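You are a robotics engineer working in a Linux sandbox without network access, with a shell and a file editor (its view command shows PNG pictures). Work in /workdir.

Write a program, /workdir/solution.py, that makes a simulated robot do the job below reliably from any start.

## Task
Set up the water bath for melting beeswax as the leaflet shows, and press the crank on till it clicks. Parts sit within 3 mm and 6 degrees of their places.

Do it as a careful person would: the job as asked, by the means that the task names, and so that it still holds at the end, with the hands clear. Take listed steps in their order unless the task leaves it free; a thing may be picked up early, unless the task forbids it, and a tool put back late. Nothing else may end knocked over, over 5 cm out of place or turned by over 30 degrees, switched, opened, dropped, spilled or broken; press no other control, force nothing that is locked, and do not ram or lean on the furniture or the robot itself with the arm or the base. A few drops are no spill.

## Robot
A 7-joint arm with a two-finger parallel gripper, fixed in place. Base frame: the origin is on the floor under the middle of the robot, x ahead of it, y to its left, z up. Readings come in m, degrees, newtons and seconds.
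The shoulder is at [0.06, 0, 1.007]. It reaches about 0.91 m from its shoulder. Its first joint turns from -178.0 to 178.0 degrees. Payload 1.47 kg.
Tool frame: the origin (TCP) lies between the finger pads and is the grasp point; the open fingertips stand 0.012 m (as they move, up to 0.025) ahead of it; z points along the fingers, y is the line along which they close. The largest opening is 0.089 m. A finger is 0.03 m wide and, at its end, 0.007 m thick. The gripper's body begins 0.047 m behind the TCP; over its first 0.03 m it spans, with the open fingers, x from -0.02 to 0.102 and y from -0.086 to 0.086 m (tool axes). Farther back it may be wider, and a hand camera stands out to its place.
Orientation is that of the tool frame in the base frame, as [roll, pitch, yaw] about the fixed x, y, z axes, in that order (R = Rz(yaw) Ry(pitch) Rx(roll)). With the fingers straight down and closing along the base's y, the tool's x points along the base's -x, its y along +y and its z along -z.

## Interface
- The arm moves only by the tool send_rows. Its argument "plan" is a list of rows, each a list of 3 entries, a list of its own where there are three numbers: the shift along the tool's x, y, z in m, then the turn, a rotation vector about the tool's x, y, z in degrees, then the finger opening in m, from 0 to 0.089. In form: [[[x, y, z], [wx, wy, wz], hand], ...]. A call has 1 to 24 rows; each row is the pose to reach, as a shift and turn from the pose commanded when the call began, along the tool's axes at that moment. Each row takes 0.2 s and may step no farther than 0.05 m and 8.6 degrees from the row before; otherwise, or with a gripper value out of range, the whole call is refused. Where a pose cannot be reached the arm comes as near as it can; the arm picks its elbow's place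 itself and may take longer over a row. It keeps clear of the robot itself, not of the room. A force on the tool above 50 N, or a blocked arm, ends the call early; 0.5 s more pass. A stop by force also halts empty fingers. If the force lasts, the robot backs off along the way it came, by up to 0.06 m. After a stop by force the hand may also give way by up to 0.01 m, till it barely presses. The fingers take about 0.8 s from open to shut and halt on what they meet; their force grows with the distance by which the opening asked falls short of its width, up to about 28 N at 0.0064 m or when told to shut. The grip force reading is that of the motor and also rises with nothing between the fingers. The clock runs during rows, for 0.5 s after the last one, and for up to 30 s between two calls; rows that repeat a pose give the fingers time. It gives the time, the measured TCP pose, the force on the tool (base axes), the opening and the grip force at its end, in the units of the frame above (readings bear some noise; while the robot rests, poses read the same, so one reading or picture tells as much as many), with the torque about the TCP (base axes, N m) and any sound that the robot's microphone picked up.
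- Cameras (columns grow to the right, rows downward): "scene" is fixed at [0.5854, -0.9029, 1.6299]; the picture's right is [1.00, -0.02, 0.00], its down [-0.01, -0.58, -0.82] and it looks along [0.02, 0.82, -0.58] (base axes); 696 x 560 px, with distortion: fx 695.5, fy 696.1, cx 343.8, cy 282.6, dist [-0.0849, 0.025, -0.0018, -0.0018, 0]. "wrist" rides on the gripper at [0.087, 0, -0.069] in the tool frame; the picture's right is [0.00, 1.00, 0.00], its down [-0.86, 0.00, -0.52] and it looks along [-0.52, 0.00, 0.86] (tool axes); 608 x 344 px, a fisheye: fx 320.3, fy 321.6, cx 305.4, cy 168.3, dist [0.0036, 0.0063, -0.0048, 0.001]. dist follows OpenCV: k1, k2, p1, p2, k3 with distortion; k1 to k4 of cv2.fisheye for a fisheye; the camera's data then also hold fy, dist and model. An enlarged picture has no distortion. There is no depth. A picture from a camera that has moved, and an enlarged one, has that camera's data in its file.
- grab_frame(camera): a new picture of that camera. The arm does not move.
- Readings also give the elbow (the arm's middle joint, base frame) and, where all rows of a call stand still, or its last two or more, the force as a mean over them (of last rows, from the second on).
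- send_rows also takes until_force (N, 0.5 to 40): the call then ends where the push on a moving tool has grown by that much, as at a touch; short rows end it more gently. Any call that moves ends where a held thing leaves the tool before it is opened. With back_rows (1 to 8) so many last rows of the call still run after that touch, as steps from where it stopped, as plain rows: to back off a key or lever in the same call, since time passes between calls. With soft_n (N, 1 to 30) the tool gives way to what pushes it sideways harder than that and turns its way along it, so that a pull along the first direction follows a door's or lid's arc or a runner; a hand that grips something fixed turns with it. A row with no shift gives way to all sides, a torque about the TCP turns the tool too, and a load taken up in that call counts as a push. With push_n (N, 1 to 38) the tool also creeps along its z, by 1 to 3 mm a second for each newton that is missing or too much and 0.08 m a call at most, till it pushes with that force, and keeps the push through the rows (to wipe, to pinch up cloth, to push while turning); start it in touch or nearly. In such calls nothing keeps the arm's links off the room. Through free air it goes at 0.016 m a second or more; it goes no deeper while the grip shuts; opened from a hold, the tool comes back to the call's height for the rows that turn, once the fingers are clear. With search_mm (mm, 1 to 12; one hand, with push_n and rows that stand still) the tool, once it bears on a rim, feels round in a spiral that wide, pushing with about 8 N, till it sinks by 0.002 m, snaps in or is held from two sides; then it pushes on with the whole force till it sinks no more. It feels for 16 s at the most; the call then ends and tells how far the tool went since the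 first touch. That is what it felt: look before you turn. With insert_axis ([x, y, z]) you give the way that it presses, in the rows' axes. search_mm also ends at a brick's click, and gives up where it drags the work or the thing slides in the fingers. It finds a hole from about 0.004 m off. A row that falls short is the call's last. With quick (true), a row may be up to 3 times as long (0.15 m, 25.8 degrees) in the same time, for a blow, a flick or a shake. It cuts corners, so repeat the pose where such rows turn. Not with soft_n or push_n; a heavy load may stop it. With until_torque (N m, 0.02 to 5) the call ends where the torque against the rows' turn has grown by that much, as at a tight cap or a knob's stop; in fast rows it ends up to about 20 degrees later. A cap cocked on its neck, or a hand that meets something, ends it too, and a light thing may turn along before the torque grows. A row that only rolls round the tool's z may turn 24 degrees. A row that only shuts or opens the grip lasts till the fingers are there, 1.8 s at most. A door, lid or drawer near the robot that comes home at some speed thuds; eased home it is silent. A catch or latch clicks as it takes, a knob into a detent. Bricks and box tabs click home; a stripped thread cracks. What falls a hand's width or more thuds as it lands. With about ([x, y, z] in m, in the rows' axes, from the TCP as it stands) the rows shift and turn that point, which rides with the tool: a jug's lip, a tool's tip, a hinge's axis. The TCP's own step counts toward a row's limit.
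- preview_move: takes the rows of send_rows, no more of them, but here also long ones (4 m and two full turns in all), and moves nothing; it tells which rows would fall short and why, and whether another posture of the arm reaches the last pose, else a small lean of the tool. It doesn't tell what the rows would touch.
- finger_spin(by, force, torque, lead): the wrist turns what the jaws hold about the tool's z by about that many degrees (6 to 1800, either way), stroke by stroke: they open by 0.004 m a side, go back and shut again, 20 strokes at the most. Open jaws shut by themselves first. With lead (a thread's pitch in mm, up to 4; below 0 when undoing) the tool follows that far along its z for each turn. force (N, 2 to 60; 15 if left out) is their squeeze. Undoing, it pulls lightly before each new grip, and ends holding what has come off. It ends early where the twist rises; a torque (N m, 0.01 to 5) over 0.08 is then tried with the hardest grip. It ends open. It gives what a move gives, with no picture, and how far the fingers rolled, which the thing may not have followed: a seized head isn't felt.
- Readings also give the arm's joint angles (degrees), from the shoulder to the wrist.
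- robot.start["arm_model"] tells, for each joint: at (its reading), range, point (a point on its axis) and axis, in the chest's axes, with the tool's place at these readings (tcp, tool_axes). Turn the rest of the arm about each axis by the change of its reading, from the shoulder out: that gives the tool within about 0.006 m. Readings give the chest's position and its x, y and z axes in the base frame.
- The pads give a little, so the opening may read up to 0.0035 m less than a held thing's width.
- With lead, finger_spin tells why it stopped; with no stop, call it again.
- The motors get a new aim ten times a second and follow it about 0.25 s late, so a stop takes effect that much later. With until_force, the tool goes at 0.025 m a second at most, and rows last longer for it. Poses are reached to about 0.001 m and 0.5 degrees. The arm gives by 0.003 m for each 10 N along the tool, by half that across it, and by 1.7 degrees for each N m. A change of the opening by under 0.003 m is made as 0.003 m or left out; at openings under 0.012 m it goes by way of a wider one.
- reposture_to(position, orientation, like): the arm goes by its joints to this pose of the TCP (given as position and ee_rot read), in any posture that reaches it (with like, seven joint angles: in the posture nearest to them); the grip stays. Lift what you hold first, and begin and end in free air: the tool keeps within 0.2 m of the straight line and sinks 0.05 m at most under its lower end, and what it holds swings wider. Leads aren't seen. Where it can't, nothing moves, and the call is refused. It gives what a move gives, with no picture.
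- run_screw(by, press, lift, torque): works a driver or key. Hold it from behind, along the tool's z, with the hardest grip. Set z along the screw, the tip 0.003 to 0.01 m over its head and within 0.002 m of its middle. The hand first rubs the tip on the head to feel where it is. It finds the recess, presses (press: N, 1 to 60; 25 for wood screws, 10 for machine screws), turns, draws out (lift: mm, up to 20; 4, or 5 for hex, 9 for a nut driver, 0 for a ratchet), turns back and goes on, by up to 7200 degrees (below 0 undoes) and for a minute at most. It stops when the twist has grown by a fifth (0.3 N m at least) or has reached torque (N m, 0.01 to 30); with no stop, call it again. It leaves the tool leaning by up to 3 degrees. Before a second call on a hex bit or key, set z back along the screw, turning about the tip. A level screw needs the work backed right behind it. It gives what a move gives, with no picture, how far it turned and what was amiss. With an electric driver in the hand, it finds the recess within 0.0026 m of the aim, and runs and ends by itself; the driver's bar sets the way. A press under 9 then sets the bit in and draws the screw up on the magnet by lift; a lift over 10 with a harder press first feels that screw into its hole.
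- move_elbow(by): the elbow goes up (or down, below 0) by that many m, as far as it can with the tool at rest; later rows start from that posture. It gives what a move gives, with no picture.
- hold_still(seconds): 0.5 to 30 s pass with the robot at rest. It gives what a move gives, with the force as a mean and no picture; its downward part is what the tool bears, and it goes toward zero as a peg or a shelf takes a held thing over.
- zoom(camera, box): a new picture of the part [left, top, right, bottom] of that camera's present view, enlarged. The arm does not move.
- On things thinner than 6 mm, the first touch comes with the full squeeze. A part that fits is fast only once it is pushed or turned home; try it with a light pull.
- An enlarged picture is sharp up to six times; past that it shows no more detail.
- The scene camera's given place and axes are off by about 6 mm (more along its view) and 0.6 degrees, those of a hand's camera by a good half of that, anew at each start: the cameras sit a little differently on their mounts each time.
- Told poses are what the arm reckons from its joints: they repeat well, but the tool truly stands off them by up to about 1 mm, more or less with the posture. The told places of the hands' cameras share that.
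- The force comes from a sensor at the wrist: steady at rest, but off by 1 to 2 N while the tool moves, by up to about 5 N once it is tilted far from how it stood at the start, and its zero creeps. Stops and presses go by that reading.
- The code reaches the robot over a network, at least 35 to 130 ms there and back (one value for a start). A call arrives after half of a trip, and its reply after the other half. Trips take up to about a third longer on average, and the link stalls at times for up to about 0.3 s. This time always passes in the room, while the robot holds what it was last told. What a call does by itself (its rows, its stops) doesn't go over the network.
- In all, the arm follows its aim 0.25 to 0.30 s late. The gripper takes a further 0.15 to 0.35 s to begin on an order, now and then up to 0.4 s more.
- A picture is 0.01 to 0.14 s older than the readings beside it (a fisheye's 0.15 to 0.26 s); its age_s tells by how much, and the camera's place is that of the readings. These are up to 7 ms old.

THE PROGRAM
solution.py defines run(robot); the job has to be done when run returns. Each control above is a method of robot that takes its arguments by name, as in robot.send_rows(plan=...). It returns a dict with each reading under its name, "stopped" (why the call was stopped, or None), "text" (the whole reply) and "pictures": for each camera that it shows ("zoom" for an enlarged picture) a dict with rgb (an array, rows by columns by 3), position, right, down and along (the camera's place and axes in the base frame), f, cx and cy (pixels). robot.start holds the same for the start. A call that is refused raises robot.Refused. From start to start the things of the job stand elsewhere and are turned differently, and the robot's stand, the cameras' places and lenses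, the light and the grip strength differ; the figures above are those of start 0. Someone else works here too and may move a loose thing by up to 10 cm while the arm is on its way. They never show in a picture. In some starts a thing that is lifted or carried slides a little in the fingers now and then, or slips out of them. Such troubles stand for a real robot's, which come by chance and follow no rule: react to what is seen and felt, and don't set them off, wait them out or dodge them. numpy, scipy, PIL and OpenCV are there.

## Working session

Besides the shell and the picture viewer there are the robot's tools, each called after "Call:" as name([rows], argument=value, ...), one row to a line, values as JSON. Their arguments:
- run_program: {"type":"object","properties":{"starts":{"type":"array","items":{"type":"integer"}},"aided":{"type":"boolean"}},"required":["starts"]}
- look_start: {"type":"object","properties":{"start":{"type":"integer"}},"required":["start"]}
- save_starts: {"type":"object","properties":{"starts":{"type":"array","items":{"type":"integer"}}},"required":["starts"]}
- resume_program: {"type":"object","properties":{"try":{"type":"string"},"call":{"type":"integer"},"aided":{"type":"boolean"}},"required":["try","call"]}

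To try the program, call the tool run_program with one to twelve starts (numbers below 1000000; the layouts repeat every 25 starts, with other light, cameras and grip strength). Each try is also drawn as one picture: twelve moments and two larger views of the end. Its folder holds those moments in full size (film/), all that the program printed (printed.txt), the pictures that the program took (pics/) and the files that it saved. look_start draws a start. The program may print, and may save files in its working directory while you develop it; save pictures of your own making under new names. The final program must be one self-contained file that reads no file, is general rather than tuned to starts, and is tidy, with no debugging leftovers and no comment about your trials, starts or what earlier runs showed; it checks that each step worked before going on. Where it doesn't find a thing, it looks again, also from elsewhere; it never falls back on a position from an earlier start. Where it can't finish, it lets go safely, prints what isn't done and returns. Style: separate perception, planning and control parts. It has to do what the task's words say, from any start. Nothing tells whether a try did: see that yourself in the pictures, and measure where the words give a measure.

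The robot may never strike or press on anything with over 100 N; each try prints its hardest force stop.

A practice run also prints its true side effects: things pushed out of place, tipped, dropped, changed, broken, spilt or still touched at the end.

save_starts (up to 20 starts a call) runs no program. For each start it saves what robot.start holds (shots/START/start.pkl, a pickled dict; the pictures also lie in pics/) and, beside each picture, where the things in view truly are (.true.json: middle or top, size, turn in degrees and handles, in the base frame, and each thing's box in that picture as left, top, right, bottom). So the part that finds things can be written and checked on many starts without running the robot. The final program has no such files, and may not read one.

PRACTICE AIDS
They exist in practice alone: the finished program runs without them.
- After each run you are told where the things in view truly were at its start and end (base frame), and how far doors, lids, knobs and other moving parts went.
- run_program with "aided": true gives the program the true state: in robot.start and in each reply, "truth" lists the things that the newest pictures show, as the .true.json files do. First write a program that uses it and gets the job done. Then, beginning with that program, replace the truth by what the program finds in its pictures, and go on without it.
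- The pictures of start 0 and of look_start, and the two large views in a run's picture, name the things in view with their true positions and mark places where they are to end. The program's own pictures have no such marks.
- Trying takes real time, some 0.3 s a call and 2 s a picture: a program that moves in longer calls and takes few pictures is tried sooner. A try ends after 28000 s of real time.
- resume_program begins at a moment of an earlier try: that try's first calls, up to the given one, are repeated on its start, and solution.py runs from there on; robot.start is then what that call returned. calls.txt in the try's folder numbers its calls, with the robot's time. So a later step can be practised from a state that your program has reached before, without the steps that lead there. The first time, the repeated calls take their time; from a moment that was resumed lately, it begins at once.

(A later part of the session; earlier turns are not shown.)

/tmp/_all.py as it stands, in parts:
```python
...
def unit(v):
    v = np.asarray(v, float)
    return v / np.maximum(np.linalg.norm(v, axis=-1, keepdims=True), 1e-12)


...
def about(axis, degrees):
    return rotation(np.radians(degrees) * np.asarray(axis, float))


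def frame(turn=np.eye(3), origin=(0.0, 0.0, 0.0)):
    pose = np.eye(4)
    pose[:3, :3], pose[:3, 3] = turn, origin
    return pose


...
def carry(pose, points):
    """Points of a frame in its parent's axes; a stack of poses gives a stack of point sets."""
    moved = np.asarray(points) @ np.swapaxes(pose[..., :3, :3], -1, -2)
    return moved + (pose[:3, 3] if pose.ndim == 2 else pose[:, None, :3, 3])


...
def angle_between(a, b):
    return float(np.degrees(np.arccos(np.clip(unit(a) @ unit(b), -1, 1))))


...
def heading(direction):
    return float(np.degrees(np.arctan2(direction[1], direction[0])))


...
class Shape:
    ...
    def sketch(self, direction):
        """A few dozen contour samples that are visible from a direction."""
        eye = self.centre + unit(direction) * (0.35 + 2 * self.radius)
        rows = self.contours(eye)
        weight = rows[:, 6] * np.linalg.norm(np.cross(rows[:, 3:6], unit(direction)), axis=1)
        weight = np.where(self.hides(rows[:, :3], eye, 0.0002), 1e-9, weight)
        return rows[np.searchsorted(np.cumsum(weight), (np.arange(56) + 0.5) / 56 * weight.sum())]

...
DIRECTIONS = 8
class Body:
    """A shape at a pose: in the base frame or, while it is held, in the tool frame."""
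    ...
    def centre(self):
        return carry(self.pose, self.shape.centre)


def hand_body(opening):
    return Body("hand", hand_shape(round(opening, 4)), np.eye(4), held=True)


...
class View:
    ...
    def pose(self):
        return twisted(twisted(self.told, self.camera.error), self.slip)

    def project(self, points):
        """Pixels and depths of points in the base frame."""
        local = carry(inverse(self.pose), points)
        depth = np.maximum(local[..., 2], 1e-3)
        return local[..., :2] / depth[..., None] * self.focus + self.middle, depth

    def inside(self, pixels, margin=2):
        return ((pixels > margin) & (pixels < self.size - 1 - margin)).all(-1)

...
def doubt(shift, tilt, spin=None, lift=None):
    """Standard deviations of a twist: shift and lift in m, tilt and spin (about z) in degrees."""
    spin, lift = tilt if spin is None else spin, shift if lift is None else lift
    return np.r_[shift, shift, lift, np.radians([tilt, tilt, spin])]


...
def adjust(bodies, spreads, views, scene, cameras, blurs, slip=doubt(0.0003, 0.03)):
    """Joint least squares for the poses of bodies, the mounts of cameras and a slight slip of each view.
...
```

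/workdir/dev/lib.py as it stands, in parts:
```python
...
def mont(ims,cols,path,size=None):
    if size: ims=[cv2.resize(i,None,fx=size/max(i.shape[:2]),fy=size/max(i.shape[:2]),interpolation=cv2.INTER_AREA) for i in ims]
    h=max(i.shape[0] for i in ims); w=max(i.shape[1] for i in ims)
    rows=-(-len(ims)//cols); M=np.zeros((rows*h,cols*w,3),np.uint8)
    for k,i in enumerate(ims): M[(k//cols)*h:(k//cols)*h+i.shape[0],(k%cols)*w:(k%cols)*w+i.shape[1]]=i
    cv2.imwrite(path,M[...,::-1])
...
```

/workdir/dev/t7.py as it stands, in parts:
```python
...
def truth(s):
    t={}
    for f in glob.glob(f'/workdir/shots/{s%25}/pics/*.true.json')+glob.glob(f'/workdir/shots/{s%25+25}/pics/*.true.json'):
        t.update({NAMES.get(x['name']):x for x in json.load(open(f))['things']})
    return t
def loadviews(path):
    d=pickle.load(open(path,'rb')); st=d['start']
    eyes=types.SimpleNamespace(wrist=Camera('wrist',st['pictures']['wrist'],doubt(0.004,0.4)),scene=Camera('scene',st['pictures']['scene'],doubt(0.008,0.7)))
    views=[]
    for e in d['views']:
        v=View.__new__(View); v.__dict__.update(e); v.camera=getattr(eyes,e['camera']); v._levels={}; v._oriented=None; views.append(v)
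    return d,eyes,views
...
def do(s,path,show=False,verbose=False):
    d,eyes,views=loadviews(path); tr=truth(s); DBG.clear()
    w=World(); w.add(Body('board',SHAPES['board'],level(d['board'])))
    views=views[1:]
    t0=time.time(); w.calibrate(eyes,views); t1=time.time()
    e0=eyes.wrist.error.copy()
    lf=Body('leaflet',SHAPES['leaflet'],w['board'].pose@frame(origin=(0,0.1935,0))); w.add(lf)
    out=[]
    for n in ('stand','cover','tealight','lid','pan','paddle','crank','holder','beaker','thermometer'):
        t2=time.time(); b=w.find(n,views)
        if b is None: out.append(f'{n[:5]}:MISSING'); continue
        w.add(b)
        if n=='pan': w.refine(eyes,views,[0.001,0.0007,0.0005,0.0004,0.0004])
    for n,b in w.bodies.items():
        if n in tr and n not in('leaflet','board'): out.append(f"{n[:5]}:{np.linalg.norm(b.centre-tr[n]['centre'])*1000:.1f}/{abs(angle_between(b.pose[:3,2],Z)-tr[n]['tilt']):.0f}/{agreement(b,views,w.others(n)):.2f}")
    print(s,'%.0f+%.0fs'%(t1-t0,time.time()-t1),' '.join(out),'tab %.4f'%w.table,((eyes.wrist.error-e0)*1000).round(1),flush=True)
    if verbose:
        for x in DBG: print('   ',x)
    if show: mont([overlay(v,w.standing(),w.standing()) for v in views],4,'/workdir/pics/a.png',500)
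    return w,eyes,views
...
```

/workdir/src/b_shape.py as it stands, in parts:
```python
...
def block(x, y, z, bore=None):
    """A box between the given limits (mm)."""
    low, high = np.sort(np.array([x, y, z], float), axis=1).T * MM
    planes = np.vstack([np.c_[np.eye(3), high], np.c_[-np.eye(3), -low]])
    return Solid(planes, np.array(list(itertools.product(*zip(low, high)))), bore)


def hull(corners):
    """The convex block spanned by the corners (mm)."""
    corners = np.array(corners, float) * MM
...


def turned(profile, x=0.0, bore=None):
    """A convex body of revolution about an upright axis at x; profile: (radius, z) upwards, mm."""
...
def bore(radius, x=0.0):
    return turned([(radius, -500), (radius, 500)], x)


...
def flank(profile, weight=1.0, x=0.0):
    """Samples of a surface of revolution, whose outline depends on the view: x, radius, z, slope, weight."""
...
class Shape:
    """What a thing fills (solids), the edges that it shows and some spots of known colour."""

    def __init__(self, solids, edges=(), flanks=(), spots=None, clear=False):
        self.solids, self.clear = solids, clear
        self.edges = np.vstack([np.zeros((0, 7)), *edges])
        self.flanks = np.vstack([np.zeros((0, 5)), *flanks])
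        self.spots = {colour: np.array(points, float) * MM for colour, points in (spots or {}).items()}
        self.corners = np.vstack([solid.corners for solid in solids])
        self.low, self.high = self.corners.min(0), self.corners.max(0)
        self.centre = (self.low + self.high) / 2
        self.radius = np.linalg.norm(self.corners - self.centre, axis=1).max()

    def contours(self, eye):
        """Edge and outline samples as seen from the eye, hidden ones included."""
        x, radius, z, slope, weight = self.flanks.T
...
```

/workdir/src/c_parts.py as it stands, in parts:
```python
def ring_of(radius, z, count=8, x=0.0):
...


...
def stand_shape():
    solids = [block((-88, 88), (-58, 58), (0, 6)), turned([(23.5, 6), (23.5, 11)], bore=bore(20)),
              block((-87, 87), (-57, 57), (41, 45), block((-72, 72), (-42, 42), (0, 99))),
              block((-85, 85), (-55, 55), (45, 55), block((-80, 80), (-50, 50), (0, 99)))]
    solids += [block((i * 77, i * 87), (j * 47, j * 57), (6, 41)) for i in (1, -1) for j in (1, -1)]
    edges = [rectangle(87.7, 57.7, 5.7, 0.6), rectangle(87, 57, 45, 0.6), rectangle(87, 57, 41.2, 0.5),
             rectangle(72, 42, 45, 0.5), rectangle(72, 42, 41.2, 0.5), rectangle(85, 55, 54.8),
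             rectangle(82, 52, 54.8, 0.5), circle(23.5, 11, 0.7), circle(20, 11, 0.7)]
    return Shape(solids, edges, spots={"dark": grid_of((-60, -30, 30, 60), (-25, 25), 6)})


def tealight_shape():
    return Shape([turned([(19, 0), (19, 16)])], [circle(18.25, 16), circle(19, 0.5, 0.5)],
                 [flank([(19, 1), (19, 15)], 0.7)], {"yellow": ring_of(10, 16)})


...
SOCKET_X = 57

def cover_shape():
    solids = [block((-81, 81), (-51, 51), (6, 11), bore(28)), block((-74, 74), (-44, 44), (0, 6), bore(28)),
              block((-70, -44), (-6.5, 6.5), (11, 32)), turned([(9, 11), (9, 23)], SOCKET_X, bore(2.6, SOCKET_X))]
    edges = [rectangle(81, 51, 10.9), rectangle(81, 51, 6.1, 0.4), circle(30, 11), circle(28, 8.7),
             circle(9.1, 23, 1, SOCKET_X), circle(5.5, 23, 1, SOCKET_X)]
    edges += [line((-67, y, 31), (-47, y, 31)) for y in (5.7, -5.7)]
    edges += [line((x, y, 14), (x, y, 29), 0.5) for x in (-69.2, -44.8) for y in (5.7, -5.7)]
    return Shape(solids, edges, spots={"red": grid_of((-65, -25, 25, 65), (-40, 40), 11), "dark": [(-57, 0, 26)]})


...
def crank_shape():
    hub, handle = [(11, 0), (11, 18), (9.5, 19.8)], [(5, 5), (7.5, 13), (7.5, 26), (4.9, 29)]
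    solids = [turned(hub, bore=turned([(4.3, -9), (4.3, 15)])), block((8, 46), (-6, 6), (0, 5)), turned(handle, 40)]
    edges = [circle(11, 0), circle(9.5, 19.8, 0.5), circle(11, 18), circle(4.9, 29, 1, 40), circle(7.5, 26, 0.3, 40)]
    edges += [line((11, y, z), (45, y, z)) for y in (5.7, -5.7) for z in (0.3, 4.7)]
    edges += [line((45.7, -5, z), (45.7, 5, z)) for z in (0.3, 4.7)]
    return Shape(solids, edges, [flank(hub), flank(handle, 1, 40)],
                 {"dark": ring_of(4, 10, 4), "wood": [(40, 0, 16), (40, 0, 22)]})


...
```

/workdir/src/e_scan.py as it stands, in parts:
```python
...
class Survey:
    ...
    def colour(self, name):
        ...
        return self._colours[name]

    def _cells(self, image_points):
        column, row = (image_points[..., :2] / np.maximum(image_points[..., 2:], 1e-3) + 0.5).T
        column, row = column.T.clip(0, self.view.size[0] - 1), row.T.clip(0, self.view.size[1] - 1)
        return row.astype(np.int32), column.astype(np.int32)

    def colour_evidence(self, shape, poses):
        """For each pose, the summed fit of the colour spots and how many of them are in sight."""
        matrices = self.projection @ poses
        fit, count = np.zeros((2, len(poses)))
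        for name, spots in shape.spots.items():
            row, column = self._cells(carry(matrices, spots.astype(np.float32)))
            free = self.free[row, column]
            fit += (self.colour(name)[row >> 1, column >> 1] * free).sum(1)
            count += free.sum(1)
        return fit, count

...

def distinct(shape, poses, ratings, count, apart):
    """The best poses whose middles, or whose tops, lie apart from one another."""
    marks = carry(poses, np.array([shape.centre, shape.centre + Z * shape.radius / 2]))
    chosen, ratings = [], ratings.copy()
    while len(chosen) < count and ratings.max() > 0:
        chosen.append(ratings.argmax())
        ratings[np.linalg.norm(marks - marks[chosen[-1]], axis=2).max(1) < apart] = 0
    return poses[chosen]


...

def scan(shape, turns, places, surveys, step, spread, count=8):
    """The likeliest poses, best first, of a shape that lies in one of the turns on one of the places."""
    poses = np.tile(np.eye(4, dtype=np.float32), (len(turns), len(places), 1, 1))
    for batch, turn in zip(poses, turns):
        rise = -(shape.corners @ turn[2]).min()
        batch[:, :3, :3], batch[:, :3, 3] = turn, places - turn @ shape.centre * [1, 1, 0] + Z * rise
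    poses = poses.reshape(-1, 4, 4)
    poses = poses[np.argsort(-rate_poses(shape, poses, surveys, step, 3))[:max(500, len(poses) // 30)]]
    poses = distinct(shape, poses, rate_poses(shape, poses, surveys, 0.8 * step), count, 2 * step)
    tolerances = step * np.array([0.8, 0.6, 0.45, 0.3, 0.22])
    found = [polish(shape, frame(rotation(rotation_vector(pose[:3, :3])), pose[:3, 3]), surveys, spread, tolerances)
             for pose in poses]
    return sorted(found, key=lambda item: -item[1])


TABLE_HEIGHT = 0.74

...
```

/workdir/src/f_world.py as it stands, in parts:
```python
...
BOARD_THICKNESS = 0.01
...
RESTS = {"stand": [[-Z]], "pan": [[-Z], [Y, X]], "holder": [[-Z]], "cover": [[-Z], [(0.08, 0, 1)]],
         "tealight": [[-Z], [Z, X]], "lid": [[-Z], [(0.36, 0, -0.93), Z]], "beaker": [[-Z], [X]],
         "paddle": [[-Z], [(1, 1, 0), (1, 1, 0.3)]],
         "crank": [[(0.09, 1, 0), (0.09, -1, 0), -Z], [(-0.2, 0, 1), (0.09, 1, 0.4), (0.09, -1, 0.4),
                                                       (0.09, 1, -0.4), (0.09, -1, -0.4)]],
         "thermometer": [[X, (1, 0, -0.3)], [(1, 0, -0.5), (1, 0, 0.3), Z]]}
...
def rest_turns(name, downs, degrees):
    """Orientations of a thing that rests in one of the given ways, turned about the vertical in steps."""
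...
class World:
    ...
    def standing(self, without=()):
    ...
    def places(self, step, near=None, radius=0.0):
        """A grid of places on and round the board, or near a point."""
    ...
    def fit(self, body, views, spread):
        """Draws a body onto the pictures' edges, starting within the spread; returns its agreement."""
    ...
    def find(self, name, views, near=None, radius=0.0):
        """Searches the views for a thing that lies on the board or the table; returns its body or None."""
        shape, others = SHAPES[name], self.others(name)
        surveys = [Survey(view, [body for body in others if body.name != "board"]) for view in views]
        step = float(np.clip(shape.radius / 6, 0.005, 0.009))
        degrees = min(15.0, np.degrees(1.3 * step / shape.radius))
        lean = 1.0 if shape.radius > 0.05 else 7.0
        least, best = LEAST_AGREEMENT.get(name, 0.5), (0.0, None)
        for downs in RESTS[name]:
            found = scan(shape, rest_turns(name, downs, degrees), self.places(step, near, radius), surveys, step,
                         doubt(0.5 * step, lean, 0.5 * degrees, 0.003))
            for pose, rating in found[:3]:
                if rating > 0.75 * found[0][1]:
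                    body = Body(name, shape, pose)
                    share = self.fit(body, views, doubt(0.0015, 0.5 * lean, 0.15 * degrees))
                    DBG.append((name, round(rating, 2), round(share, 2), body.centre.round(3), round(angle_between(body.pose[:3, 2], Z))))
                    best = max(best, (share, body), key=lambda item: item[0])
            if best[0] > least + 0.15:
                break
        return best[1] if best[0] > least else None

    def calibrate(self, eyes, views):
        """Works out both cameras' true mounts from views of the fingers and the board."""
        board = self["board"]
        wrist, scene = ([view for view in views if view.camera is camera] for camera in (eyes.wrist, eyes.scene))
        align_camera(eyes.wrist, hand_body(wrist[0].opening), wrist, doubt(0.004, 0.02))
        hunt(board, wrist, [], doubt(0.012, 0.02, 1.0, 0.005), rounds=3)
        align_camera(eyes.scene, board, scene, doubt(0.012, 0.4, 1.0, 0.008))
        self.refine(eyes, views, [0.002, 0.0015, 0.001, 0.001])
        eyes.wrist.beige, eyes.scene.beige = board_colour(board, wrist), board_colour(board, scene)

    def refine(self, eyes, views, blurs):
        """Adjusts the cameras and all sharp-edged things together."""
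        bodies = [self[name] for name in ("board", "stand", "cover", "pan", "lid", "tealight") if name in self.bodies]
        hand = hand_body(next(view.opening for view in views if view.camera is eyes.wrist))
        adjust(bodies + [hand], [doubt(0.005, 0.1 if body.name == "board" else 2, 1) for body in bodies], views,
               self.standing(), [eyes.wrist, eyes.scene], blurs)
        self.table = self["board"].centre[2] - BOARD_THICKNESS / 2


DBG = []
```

View /workdir/pics/a.png

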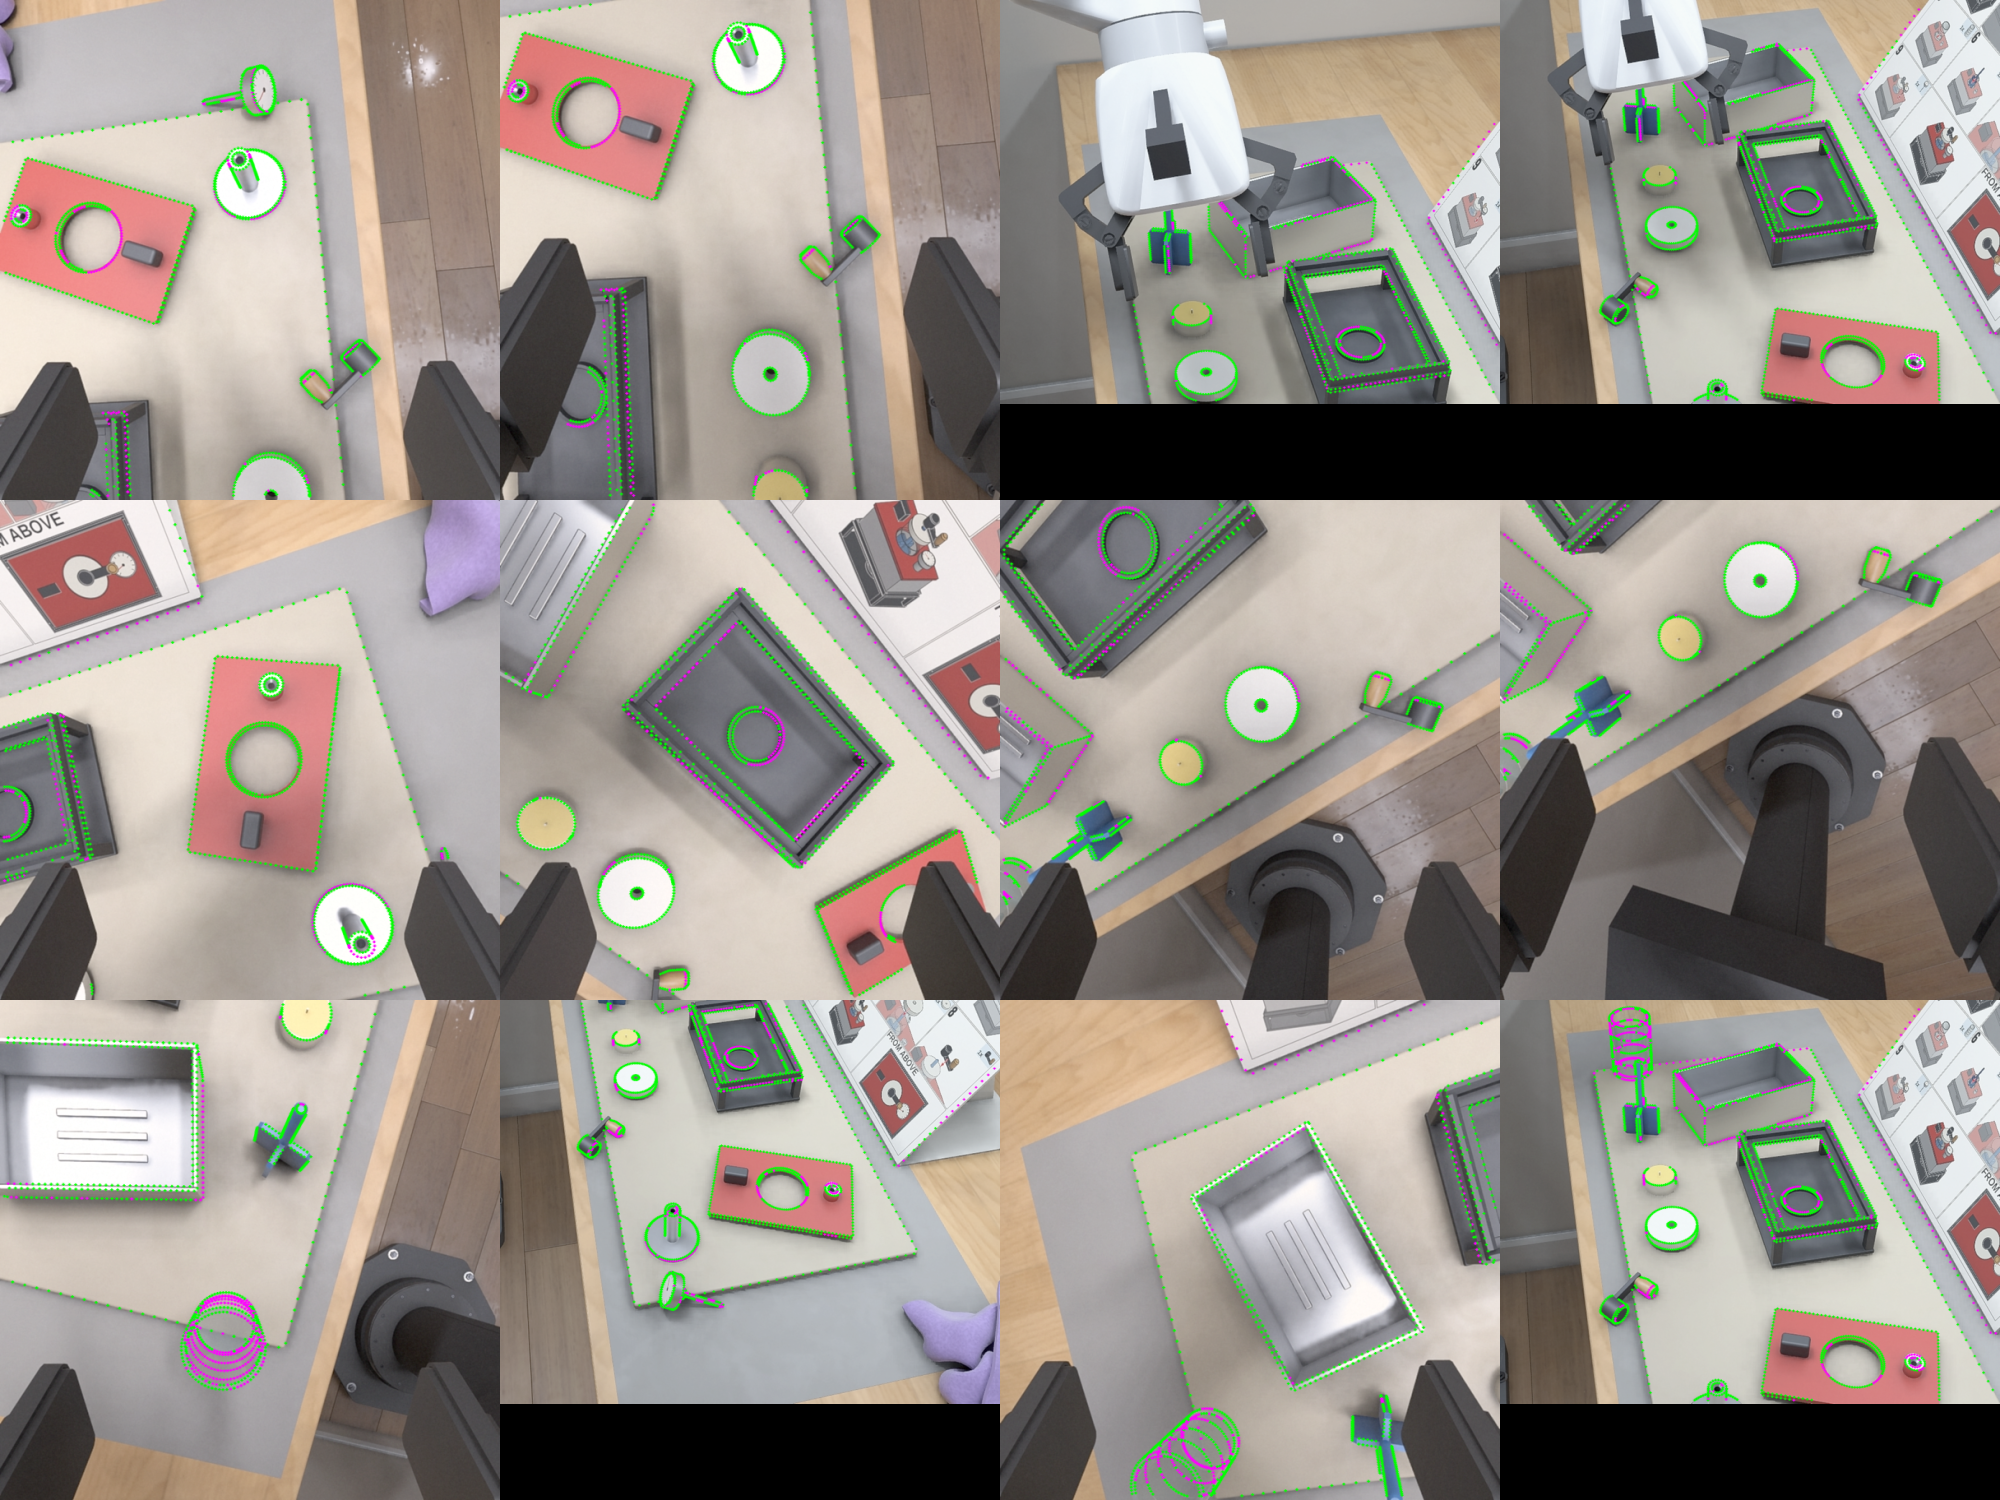

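```bash
cd /workdir && python3 - <<'E'
s=open('src/c_parts.py').read()
s=s.replace("solids = [block((-88, 88), (-58, 58), (0, 6)), turned","solids = [block((-87.7, 87.7), (-57.7, 57.7), (0, 5.8)), turned")
s=s.replace("block((8, 46), (-6, 6), (0, 5)), turned(handle, 40)]","block((8, 45.8), (-5.8, 5.8), (0.2, 4.8)),\n              turned(handle, 40)]")
s=s.replace('''              block((-70, -44), (-6.5, 6.5), (11, 32)), turned([(9, 11), (9, 23)], SOCKET_X, bore(2.6, SOCKET_X))]''',
'''              hull(knob), turned([(9, 11), (9, 23)], SOCKET_X, bore(2.6, SOCKET_X))]''')
s=s.replace('''def cover_shape():
''','''def cover_shape():
    knob = [(-57 + i * x, j * y, z) for i in (1, -1) for j in (1, -1)
            for x, y, z in ((13, 4.8, 11), (11.3, 6.5, 11), (13, 4.8, 30), (11.3, 6.5, 30), (11.3, 4.8, 32))]
''')
s=s.replace('''[flank([(19, 1), (19, 15)], 0.7)], {"yellow": ring_of(10, 16)})''','''[flank([(19, 1), (19, 15)], 0.7)], {"yellow": ring_of(10, 16), "plain": ring_of(10, 0)},
                 facing={"yellow": Z, "plain": -Z})''')
open('src/c_parts.py','w').write(s)
s=open('src/b_shape.py').read()
s=s.replace('''    """What a thing fills (solids), the edges that it shows and some spots of known colour."""

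    def __init__(self, solids, edges=(), flanks=(), spots=None, clear=False):
        self.solids, self.clear = solids, clear
''','''    """What a thing fills (solids), the edges that it shows and some spots of known colour.

    facing tells, for colours that show on one side only, which way that side looks."""

    def __init__(self, solids, edges=(), flanks=(), spots=None, facing=None, clear=False):
        self.solids, self.facing, self.clear = solids, facing or {}, clear
''')
open('src/b_shape.py','w').write(s)
s=open('src/e_scan.py').read()
s=s.replace('''            free = self.free[row, column]
            fit += (self.colour''','''            free = self.free[row, column]
            if name in shape.facing:
                free *= ((poses[:, :3, :3] @ shape.facing[name]) * (self.eye - poses[:, :3, 3])).sum(1)[:, None] > 0
            fit += (self.colour''')
s=s.replace('''             for pose in poses]
    return sorted(found, key=lambda item: -item[1])''','''             for pose in poses]
    if not found:
        return []
    poses, ratings = map(np.array, zip(*found))
    return distinct(shape, poses, ratings * (ratings > 0.75 * ratings.max()), 3, 0.004)''')
s=s.replace("(shape, turns, places, surveys, step, spread, count=8)","(shape, turns, places, surveys, step, spread, count=6)")
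s=s.replace('''    """The best poses whose middles, or whose tops, lie apart from one another."""
    marks = carry(poses, np.array([shape.centre, shape.centre + Z * shape.radius / 2]))
''','''    """The best poses that differ from one another by more than a turn about the shape's own axis."""
    marks = carry(poses, np.array([Z * shape.low[2], Z * shape.high[2], shape.centre, *shape.spots.get("dark", [])[:1]]))
''')
open('src/e_scan.py','w').write(s)
s=open('src/f_world.py').read()
old=s[s.index("            found = scan("):s.index("        return best[1] if best[0]")]
new='''            for pose in scan(shape, rest_turns(name, downs, degrees), self.places(step, near, radius), surveys, step,
                             doubt(0.5 * step, lean, 0.5 * degrees, 0.003)):
                body = Body(name, shape, pose)
                share = self.fit(body, views, doubt(0.0015, 0.5 * lean, 0.15 * degrees))
                DBG.append((name, round(float(share), 2), body.centre.round(3), round(angle_between(body.pose[:3, 2], Z))))
                best = max(best, (share - handicap, body), key=lambda item: item[0])
            if best[0] > least + 0.1:
                break
'''
s=s.replace(old,new).replace("        for downs in RESTS[name]:","        for downs, handicap in zip(RESTS[name], (0.0, 0.04)):")
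old=s[s.index("    def refine("):s.index("DBG = []")]
new='''    def refine(self, eyes, views, names, blurs):
        """Adjusts the cameras and the named things together."""
        bodies = [self[name] for name in names if name in self.bodies]
        hand = hand_body(next(view.opening for view in views if view.camera is eyes.wrist))
        adjust(bodies + [hand], [doubt(0.005, 0.1 if body.name == "board" else 2, 1) for body in bodies], views,
               self.standing(), [eyes.wrist, eyes.scene], blurs)

    def level_board(self, top):
        board = self["board"]
        self.table = top - BOARD_THICKNESS
        board.pose = frame(about(Z, heading(board.pose[:3, 0])), [*board.centre[:2], self.table])


'''
s=s.replace(old,new).replace("self.refine(eyes, views, [0.002, 0.0015, 0.001, 0.001])",'self.refine(eyes, views, ["board"], [0.002, 0.0015, 0.001, 0.001])\n        self.level_board(board.centre[2] + BOARD_THICKNESS / 2)')
open('src/f_world.py','w').write(s)
s=open('dev/t7.py').read()
s=s.replace("if n=='pan': w.refine(eyes,views,[0.001,0.0007,0.0005,0.0004,0.0004])","""if n=='lid':
            w.refine(eyes,views,['stand','cover','lid','tealight'],[0.0015,0.001,0.0007,0.0005,0.0004,0.0004]); w.level_board(w['stand'].pose[2,3])""")
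open('dev/t7.py','w').write(s)
E
python3 -m cProfile -s tottime dev/t7.py 1 | head -50 | cut -c1-200
```

```text
1 1+34s stand:0.8/0/0.70 cover:1.4/0/0.77 teali:1.2/1/0.64 lid:1.2/1/0.90 pan:1.6/1/0.61 paddl:1.5/0/0.74 crank:0.8/1/0.76 beake:1.4/1/0.45 therm:1.8/0/0.71 tab 0.7403 [ 0.1  0.1 -0.1  0.9 -0.9 -0.1]
    ('stand', 0.64, array([0.722, 0.212, 0.777]), 0)
    ('cover', 0.71, array([0.873, 0.041, 0.766]), 1)
    ('cover', 0.62, array([0.873, 0.041, 0.765]), 1)
    ('tealight', 0.61, array([0.563, 0.152, 0.757]), 1)
    ('lid', 0.76, array([0.623, 0.092, 0.756]), 1)
    ('lid', 0.56, array([ 0.797, -0.082,  0.747]), 5)
    ('pan', 0.61, array([0.566, 0.334, 0.779]), 1)
    ('paddle', 0.74, array([0.485, 0.22 , 0.806]), 0)
    ('paddle', 0.56, array([0.484, 0.22 , 0.806]), 2)
    ('crank', 0.76, array([ 0.644, -0.013,  0.754]), 91)
    ('holder', 0.73, array([ 0.797, -0.082,  0.777]), 0)
    ('beaker', 0.45, array([0.386, 0.329, 0.794]), 1)
    ('thermometer', 0.71, array([ 0.858, -0.13 ,  0.756]), 64)
         8182352 function calls (8167663 primitive calls) in 36.031 seconds

   Ordered by: internal time

   ncalls  tottime  percall  cumtime  percall filename:lineno(function)
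     5124    7.937    0.002   16.223    0.003 _all.py:850(edge_evidence)
    64287    6.580    0.000    6.674    0.000 _all.py:59(carry)
   251955    3.416    0.000    3.416    0.000 {method 'reduce' of 'numpy.ufunc' objects}
     5124    3.075    0.001   10.584    0.002 _all.py:837(colour_evidence)
    11094    3.021    0.000    3.693    0.000 _all.py:832(_cells)
    67241    0.845    0.000    0.845    0.000 _methods.py:98(_clip)
      774    0.773    0.001    1.881    0.002 _all.py:668(ratings)
     4026    0.637    0.000    1.604    0.000 _all.py:814(edges)
    40619    0.522    0.000    0.522    0.000 _all.py:656(support)
    45956    0.485    0.000    1.589    0.000 numeric.py:1556(cross)
     1403    0.427    0.000    1.459    0.001 _all.py:629(_read_edges)
   276445    0.391    0.000    0.613    0.000 numeric.py:1420(normalize_axis_tuple)
     4026    0.373    0.000    0.373    0.000 {built-in method numpy._core._multiarray_umath.c_einsum}
   167748    0.371    0.000    0.371    0.000 {method 'astype' of 'numpy.ndarray' objects}
    17205    0.360    0.000    3.093    0.000 _all.py:286(hides)
    13071    0.357    0.000    0.665    0.000 _all.py:158(span)
    78857    0.267    0.000    0.788    0.000 _linalg.py:2623(norm)
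   138044    0.261    0.000    0.988    0.000 numeric.py:1482(moveaxis)
    16628    0.234    0.000    0.323    0.000 _index_tricks_impl.py:344(__getitem__)
      320    0.208    0.001   27.132    0.085 _all.py:884(rate_poses)
     3008    0.206    0.000    0.206    0.000 {blur}
     7152    0.204    0.000    0.382    0.000 _all.py:554(inside)
     1415    0.204    0.000    0.204    0.000 {remap}
     4441    0.185    0.000    0.185    0.000 {method 'argsort' of 'numpy.ndarray' objects}
     5165    0.168    0.000    0.179    0.000 shape_base.py:380(stack)
     2996    0.163    0.000    0.163    0.000 {dilate}
      355    0.141    0.000    0.324    0.001 _all.py:568(oriented_edges)
    28366    0.141    0.000    0.141    0.000 _all.py:30(rotation)
     2016    0.134    0.000    3.128    0.002 _all.py:591(hidden_by)
    26885    0.133    0.000    0.436    0.000 _all.py:25(unit)
     2961    0.123    0.000    0.488    0.000 _all.py:259(contours)
```

```bash
cd /workdir && python3 - <<'E'
s=open('src/e_scan.py').read()
old=s[s.index("    def _cells("):s.index("def distinct(")]
new='''    def _cells(self, points):
        """Rows and columns of points in homogeneous picture coordinates, given along axis 1."""
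        scale = 1 / np.maximum(points[:, 2], 1e-3)
        return [(points[:, i] * scale + 0.5).clip(0, self.view.size[i] - 1).astype(np.int32) for i in (1, 0)]

    def sees(self, middles, radius):
        """Which of the balls reach into the picture."""
        column, row, depth = self.projection[:, :3] @ middles.T + self.projection[:, 3:]
        (width, height), rim = self.view.size, 0.7 * radius * self.view.focus
        return (depth > 0.05) & (column > -rim) & (row > -rim) & (column < width * depth + rim) & (row < height * depth + rim)

    def colour_evidence(self, shape, poses):
        """For each pose, the summed fit of the colour spots and how many of them are in sight."""
        matrices = (self.projection @ poses).reshape(-1, 4)
        fit, count = np.zeros((2, len(poses)))
        for name, spots in shape.spots.items():
            spots = np.c_[spots, np.ones(len(spots))].astype(np.float32)
            row, column = self._cells((matrices @ spots.T).reshape(len(poses), 3, -1))
            free = self.free[row, column]
            if name in shape.facing:
                free *= ((poses[:, :3, :3] @ shape.facing[name]) * (self.eye - poses[:, :3, 3])).sum(1)[:, None] > 0
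            fit += (self.colour(name)[row >> 1, column >> 1] * free).sum(1)
            count += free.sum(1)
        return fit, count

    def edge_evidence(self, shape, poses, tolerance, stride):
        """For each pose, the summed edge strength under the contour points and how many of them are in sight."""
        matrices = self.projection @ poses
        halvings = int(np.clip(np.rint(np.log2(tolerance * self.view.focus / abs(matrices[:, 2, 3].mean()) / 1.5)), 0, 5))
        towards = np.einsum("nij,ni->nj", poses[:, :3, :3], self.eye - poses[:, :3, 3]) - shape.centre
        codes, which = np.unique(np.rint(unit(towards) * 4 + 4).astype(int) @ [81, 9, 1], return_inverse=True)
        sketches = np.stack([shape.sketch((code // 81 - 4, code // 9 % 9 - 4, code % 9 - 4)) for code in codes])
        rows = np.ascontiguousarray(np.swapaxes(sketches[:, ::stride, :6], 1, 2), np.float32)[which]
        points, along = matrices[..., :3] @ rows[:, :3] + matrices[..., 3:], matrices[..., :3] @ rows[:, 3:]
        tangent = along[:, :2] * points[:, 2:] - points[:, :2] * along[:, 2:]
        direction = np.rint(np.arctan2(tangent[:, 1], tangent[:, 0]) * (DIRECTIONS / np.pi)).astype(np.int32)
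        row, column = self._cells(points)
        maps, free = self.edges(halvings), self.free[row, column]
        strength = maps[direction % DIRECTIONS, np.minimum(row >> halvings, maps.shape[1] - 1),
                        np.minimum(column >> halvings, maps.shape[2] - 1)]
        return (strength * free).sum(1) * stride, free.sum(1) * stride


def rate_poses(shape, poses, surveys, tolerance, stride=1):
    """How well each pose fits the pictures, from 0 to 1: first by colour and then, where that fits, by edges."""
    if len(poses) > 10000:
        return np.concatenate([rate_poses(shape, batch, surveys, tolerance, stride)
                               for batch in np.array_split(poses, len(poses) // 5000)])
    poses = poses.astype(np.float32)
    middles = poses[:, :3, :3] @ shape.centre + poses[:, :3, 3]
    sights = [(survey, np.flatnonzero(survey.sees(middles, shape.radius))) for survey in surveys]
    colour, edges = np.zeros((2, 2, len(poses)))
    for survey, seen in sights:
        if len(seen):
            colour[:, seen] += survey.colour_evidence(shape, poses[seen])
    colour = colour[0] / (colour[1] + 0.5)
    for survey, seen in sights:
        seen = seen[colour[seen] > 0.2]
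        if len(seen):
            edges[:, seen] += survey.edge_evidence(shape, poses[seen], tolerance, stride)
    return edges[0] / (edges[1] + 30) * (0.5 + 0.5 * colour)


'''
s=s.replace(old,new)
open('src/e_scan.py','w').write(s)
E
(python3 dev/t7.py 0 2 4 6 8 10 12 > /tmp/o1 &  python3 dev/t7.py 1 3 5 7 9 11 > /tmp/o2; wait; cat /tmp/o1 /tmp/o2) 2>&1
```

```text
0 2+29s stand:0.8/0/0.69 cover:0.8/0/0.74 teali:1.1/1/0.63 lid:0.8/1/0.85 pan:0.9/0/0.61 paddl:0.3/0/0.82 crank:0.5/0/0.70 beake:0.9/0/0.45 therm:0.2/0/0.66 tab 0.7403 [ 0.2 -0.2  0.1 -1.2 -1.6  0.3]
2 1+31s stand:1.2/0/0.70 cover:1.2/0/0.79 teali:1.6/2/0.64 lid:0.9/0/0.83 pan:1.0/0/0.69 paddl:0.9/0/0.87 crank:1.1/0/0.79 beake:0.5/1/0.45 therm:334.4/31/0.41 tab 0.7409 [ 0.1 -0.   0.  -0.1 -1.4 -0.2]
4 1+32s stand:1.1/0/0.73 cover:1.5/0/0.78 teali:1.1/4/0.64 lid:0.3/0/0.92 pan:0.9/1/0.75 paddl:0.7/0/0.87 crank:1.6/1/0.78 holde:1.4/0/0.78 beake:1.0/0/0.47 therm:2.0/0/0.62 tab 0.7407 [ 0.1  0.  -0.   0.1 -1.1 -0.1]
6 1+31s stand:1.5/0/0.66 cover:1.6/0/0.70 teali:1.8/1/0.56 lid:0.7/2/0.83 pan:2.1/1/0.67 paddl:1.5/0/0.78 crank:1.9/1/0.71 beake:2.2/0/0.41 therm:1.3/0/0.62 tab 0.7393 [ 0.1 -0.3  0.1 -2.2 -0.3 -0.2]
8 1+27s stand:0.6/0/0.70 cover:0.9/0/0.77 teali:0.5/0/0.62 lid:0.4/0/0.89 pan:1.1/0/0.70 paddl:0.4/0/0.81 crank:0.6/0/0.77 holde:0.8/0/0.78 beake:0.5/1/0.43 therm:0.9/0/0.70 tab 0.7401 [ 0.2 -0.2  0.1 -1.4 -1.8  0.2]
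10 1+37s stand:0.5/0/0.70 cover:1.6/0/0.73 teali:0.4/1/0.61 lid:0.9/0/0.89 pan:1.7/1/0.61 paddl:0.4/1/0.73 crank:1.4/0/0.71 beake:0.6/0/0.38 therm:1.8/0/0.65 tab 0.7404 [ 0.2  0.1 -0.1  0.9 -1.6 -0. ]
12 1+21s stand:0.6/0/0.72 cover:1.3/0/0.78 teali:1.2/2/0.66 lid:0.8/0/0.90 pan:1.4/1/0.74 paddl:0.5/0/0.86 crank:0.8/0/0.77 beake:1.3/0/0.46 therm:1.3/0/0.65 tab 0.7406 [-0.2  0.1 -0.   0.8  1.7 -0.5]
1 2+27s stand:0.8/0/0.70 cover:1.4/0/0.77 teali:1.2/1/0.64 lid:1.2/1/0.90 pan:1.6/1/0.61 paddl:1.5/0/0.74 crank:0.8/1/0.76 beake:1.3/1/0.45 therm:1.8/0/0.71 tab 0.7404 [ 0.1  0.1 -0.1  0.9 -0.9 -0.1]
3 2+33s stand:0.9/0/0.71 cover:1.6/0/0.75 teali:1.2/3/0.67 lid:0.8/0/0.92 pan:1.0/0/0.70 paddl:0.8/0/0.84 crank:1.1/1/0.68 beake:0.8/1/0.45 therm:1.1/0/0.69 tab 0.7404 [ 0.1 -0.1  0.  -0.3 -1.   0.5]
5 2+30s stand:1.2/1/0.69 cover:1.8/0/0.72 teali:1.5/3/0.62 lid:0.7/1/0.90 pan:1.5/1/0.73 paddl:1.0/0/0.81 crank:0.5/0/0.76 holde:0.6/0/0.77 beake:0.9/0/0.42 therm:0.7/1/0.65 tab 0.7415 [ 0.1 -0.  -0.  -0.5 -0.7 -0.2]
7 2+38s stand:1.2/1/0.65 cover:15.3/180/0.72 teali:0.9/1/0.61 lid:0.8/0/0.87 pan:2.7/2/0.59 paddl:2.4/1/0.67 crank:1.0/1/0.64 holde:3.0/5/0.51 beake:3.0/0/0.39 therm:237.4/1/0.48 tab 0.7395 [ 0.2  0.1 -0.   0.5 -1.8  0.2]
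9 2+25s stand:0.5/0/0.74 cover:1.0/0/0.76 teali:1.0/1/0.69 lid:0.4/1/0.91 pan:1.9/1/0.60 paddl:0.9/0/0.87 crank:1.1/0/0.80 holde:1.2/0/0.75 beake:1.1/0/0.49 therm:1.3/0/0.68 tab 0.7401 [ 0.1  0.   0.   0.3 -0.8  0.2]
11 1+29s stand:0.8/0/0.72 cover:1.0/0/0.74 teali:1.4/2/0.64 lid:1.2/0/0.92 pan:0.1/1/0.59 paddl:0.6/0/0.85 crank:1.0/0/0.72 holde:0.8/0/0.77 beake:0.7/1/0.44 therm:1.4/0/0.65 tab 0.7411 [ 0.3 -0.1 -0.  -0.6 -2.  -0. ]
```

```bash
cd /workdir && python3 dev/t7.py 2 | grep therm; python3 dev/t7.py 7 | grep -E "therm|cover|holder"; python3 - <<'E'
import sys; sys.argv=['x']
__name__='m'
exec(open('/workdir/dev/t7.py').read())
ims=[]
for s in (2,7):
    d,eyes,views=loadviews(glob.glob(f'/workdir/runs/009_start{s}/data.pkl')[0]); tr=truth(s)
    for v in views[1:]:
        p,z=v.project(np.array(tr['thermometer']['centre']))
        if v.inside(p,-10):
            r=int(0.07*v.focus/z); ims.append(cv2.resize(cv2.getRectSubPix(v.rgb,(2*r,2*r),tuple(map(float,p))),(300,300)))
mont(ims,5,'/workdir/pics/a.png')
E
```

```text
2 1+25s stand:1.2/0/0.70 cover:1.2/0/0.79 teali:1.6/2/0.64 lid:0.9/0/0.83 pan:1.0/0/0.69 paddl:0.9/0/0.87 crank:1.1/0/0.79 beake:0.5/1/0.45 therm:334.4/31/0.41 tab 0.7409 [ 0.1 -0.   0.  -0.1 -1.4 -0.2]
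    ('thermometer', 0.41, array([ 0.813, -0.776,  0.753]), 59)
    ('thermometer', 0.36, array([ 0.705, -0.855,  0.745]), 74)
    ('thermometer', 0.27, array([ 0.447, -0.341,  0.742]), 96)
    ('thermometer', 0.42, array([ 0.812, -0.775,  0.753]), 58)
    ('thermometer', 0.41, array([ 0.806, -0.766,  0.761]), 58)
    ('thermometer', 0.35, array([ 0.702, -0.849,  0.75 ]), 75)
7 1+29s stand:1.2/1/0.65 cover:15.3/180/0.72 teali:0.9/1/0.61 lid:0.8/0/0.87 pan:2.7/2/0.59 paddl:2.4/1/0.67 crank:1.0/1/0.64 holde:3.0/5/0.51 beake:3.0/0/0.39 therm:237.4/1/0.48 tab 0.7395 [ 0.2  0.1 -0.   0.5 -1.8  0.2]
    ('cover', 0.56, array([ 0.499, -0.585,  0.765]), 0)
    ('cover', 0.47, array([ 0.497, -0.584,  0.769]), 1)
    ('cover', 0.66, array([ 0.499, -0.585,  0.751]), 179)
    ('cover', 0.67, array([ 0.499, -0.586,  0.75 ]), 179)
    ('holder', 0.51, array([ 0.355, -0.568,  0.776]), 5)
    ('thermometer', 0.38, array([ 0.3  , -0.348,  0.746]), 90)
    ('thermometer', 0.48, array([ 0.299, -0.347,  0.747]), 89)
    ('thermometer', 0.35, array([ 0.298, -0.013,  0.748]), 79)
```

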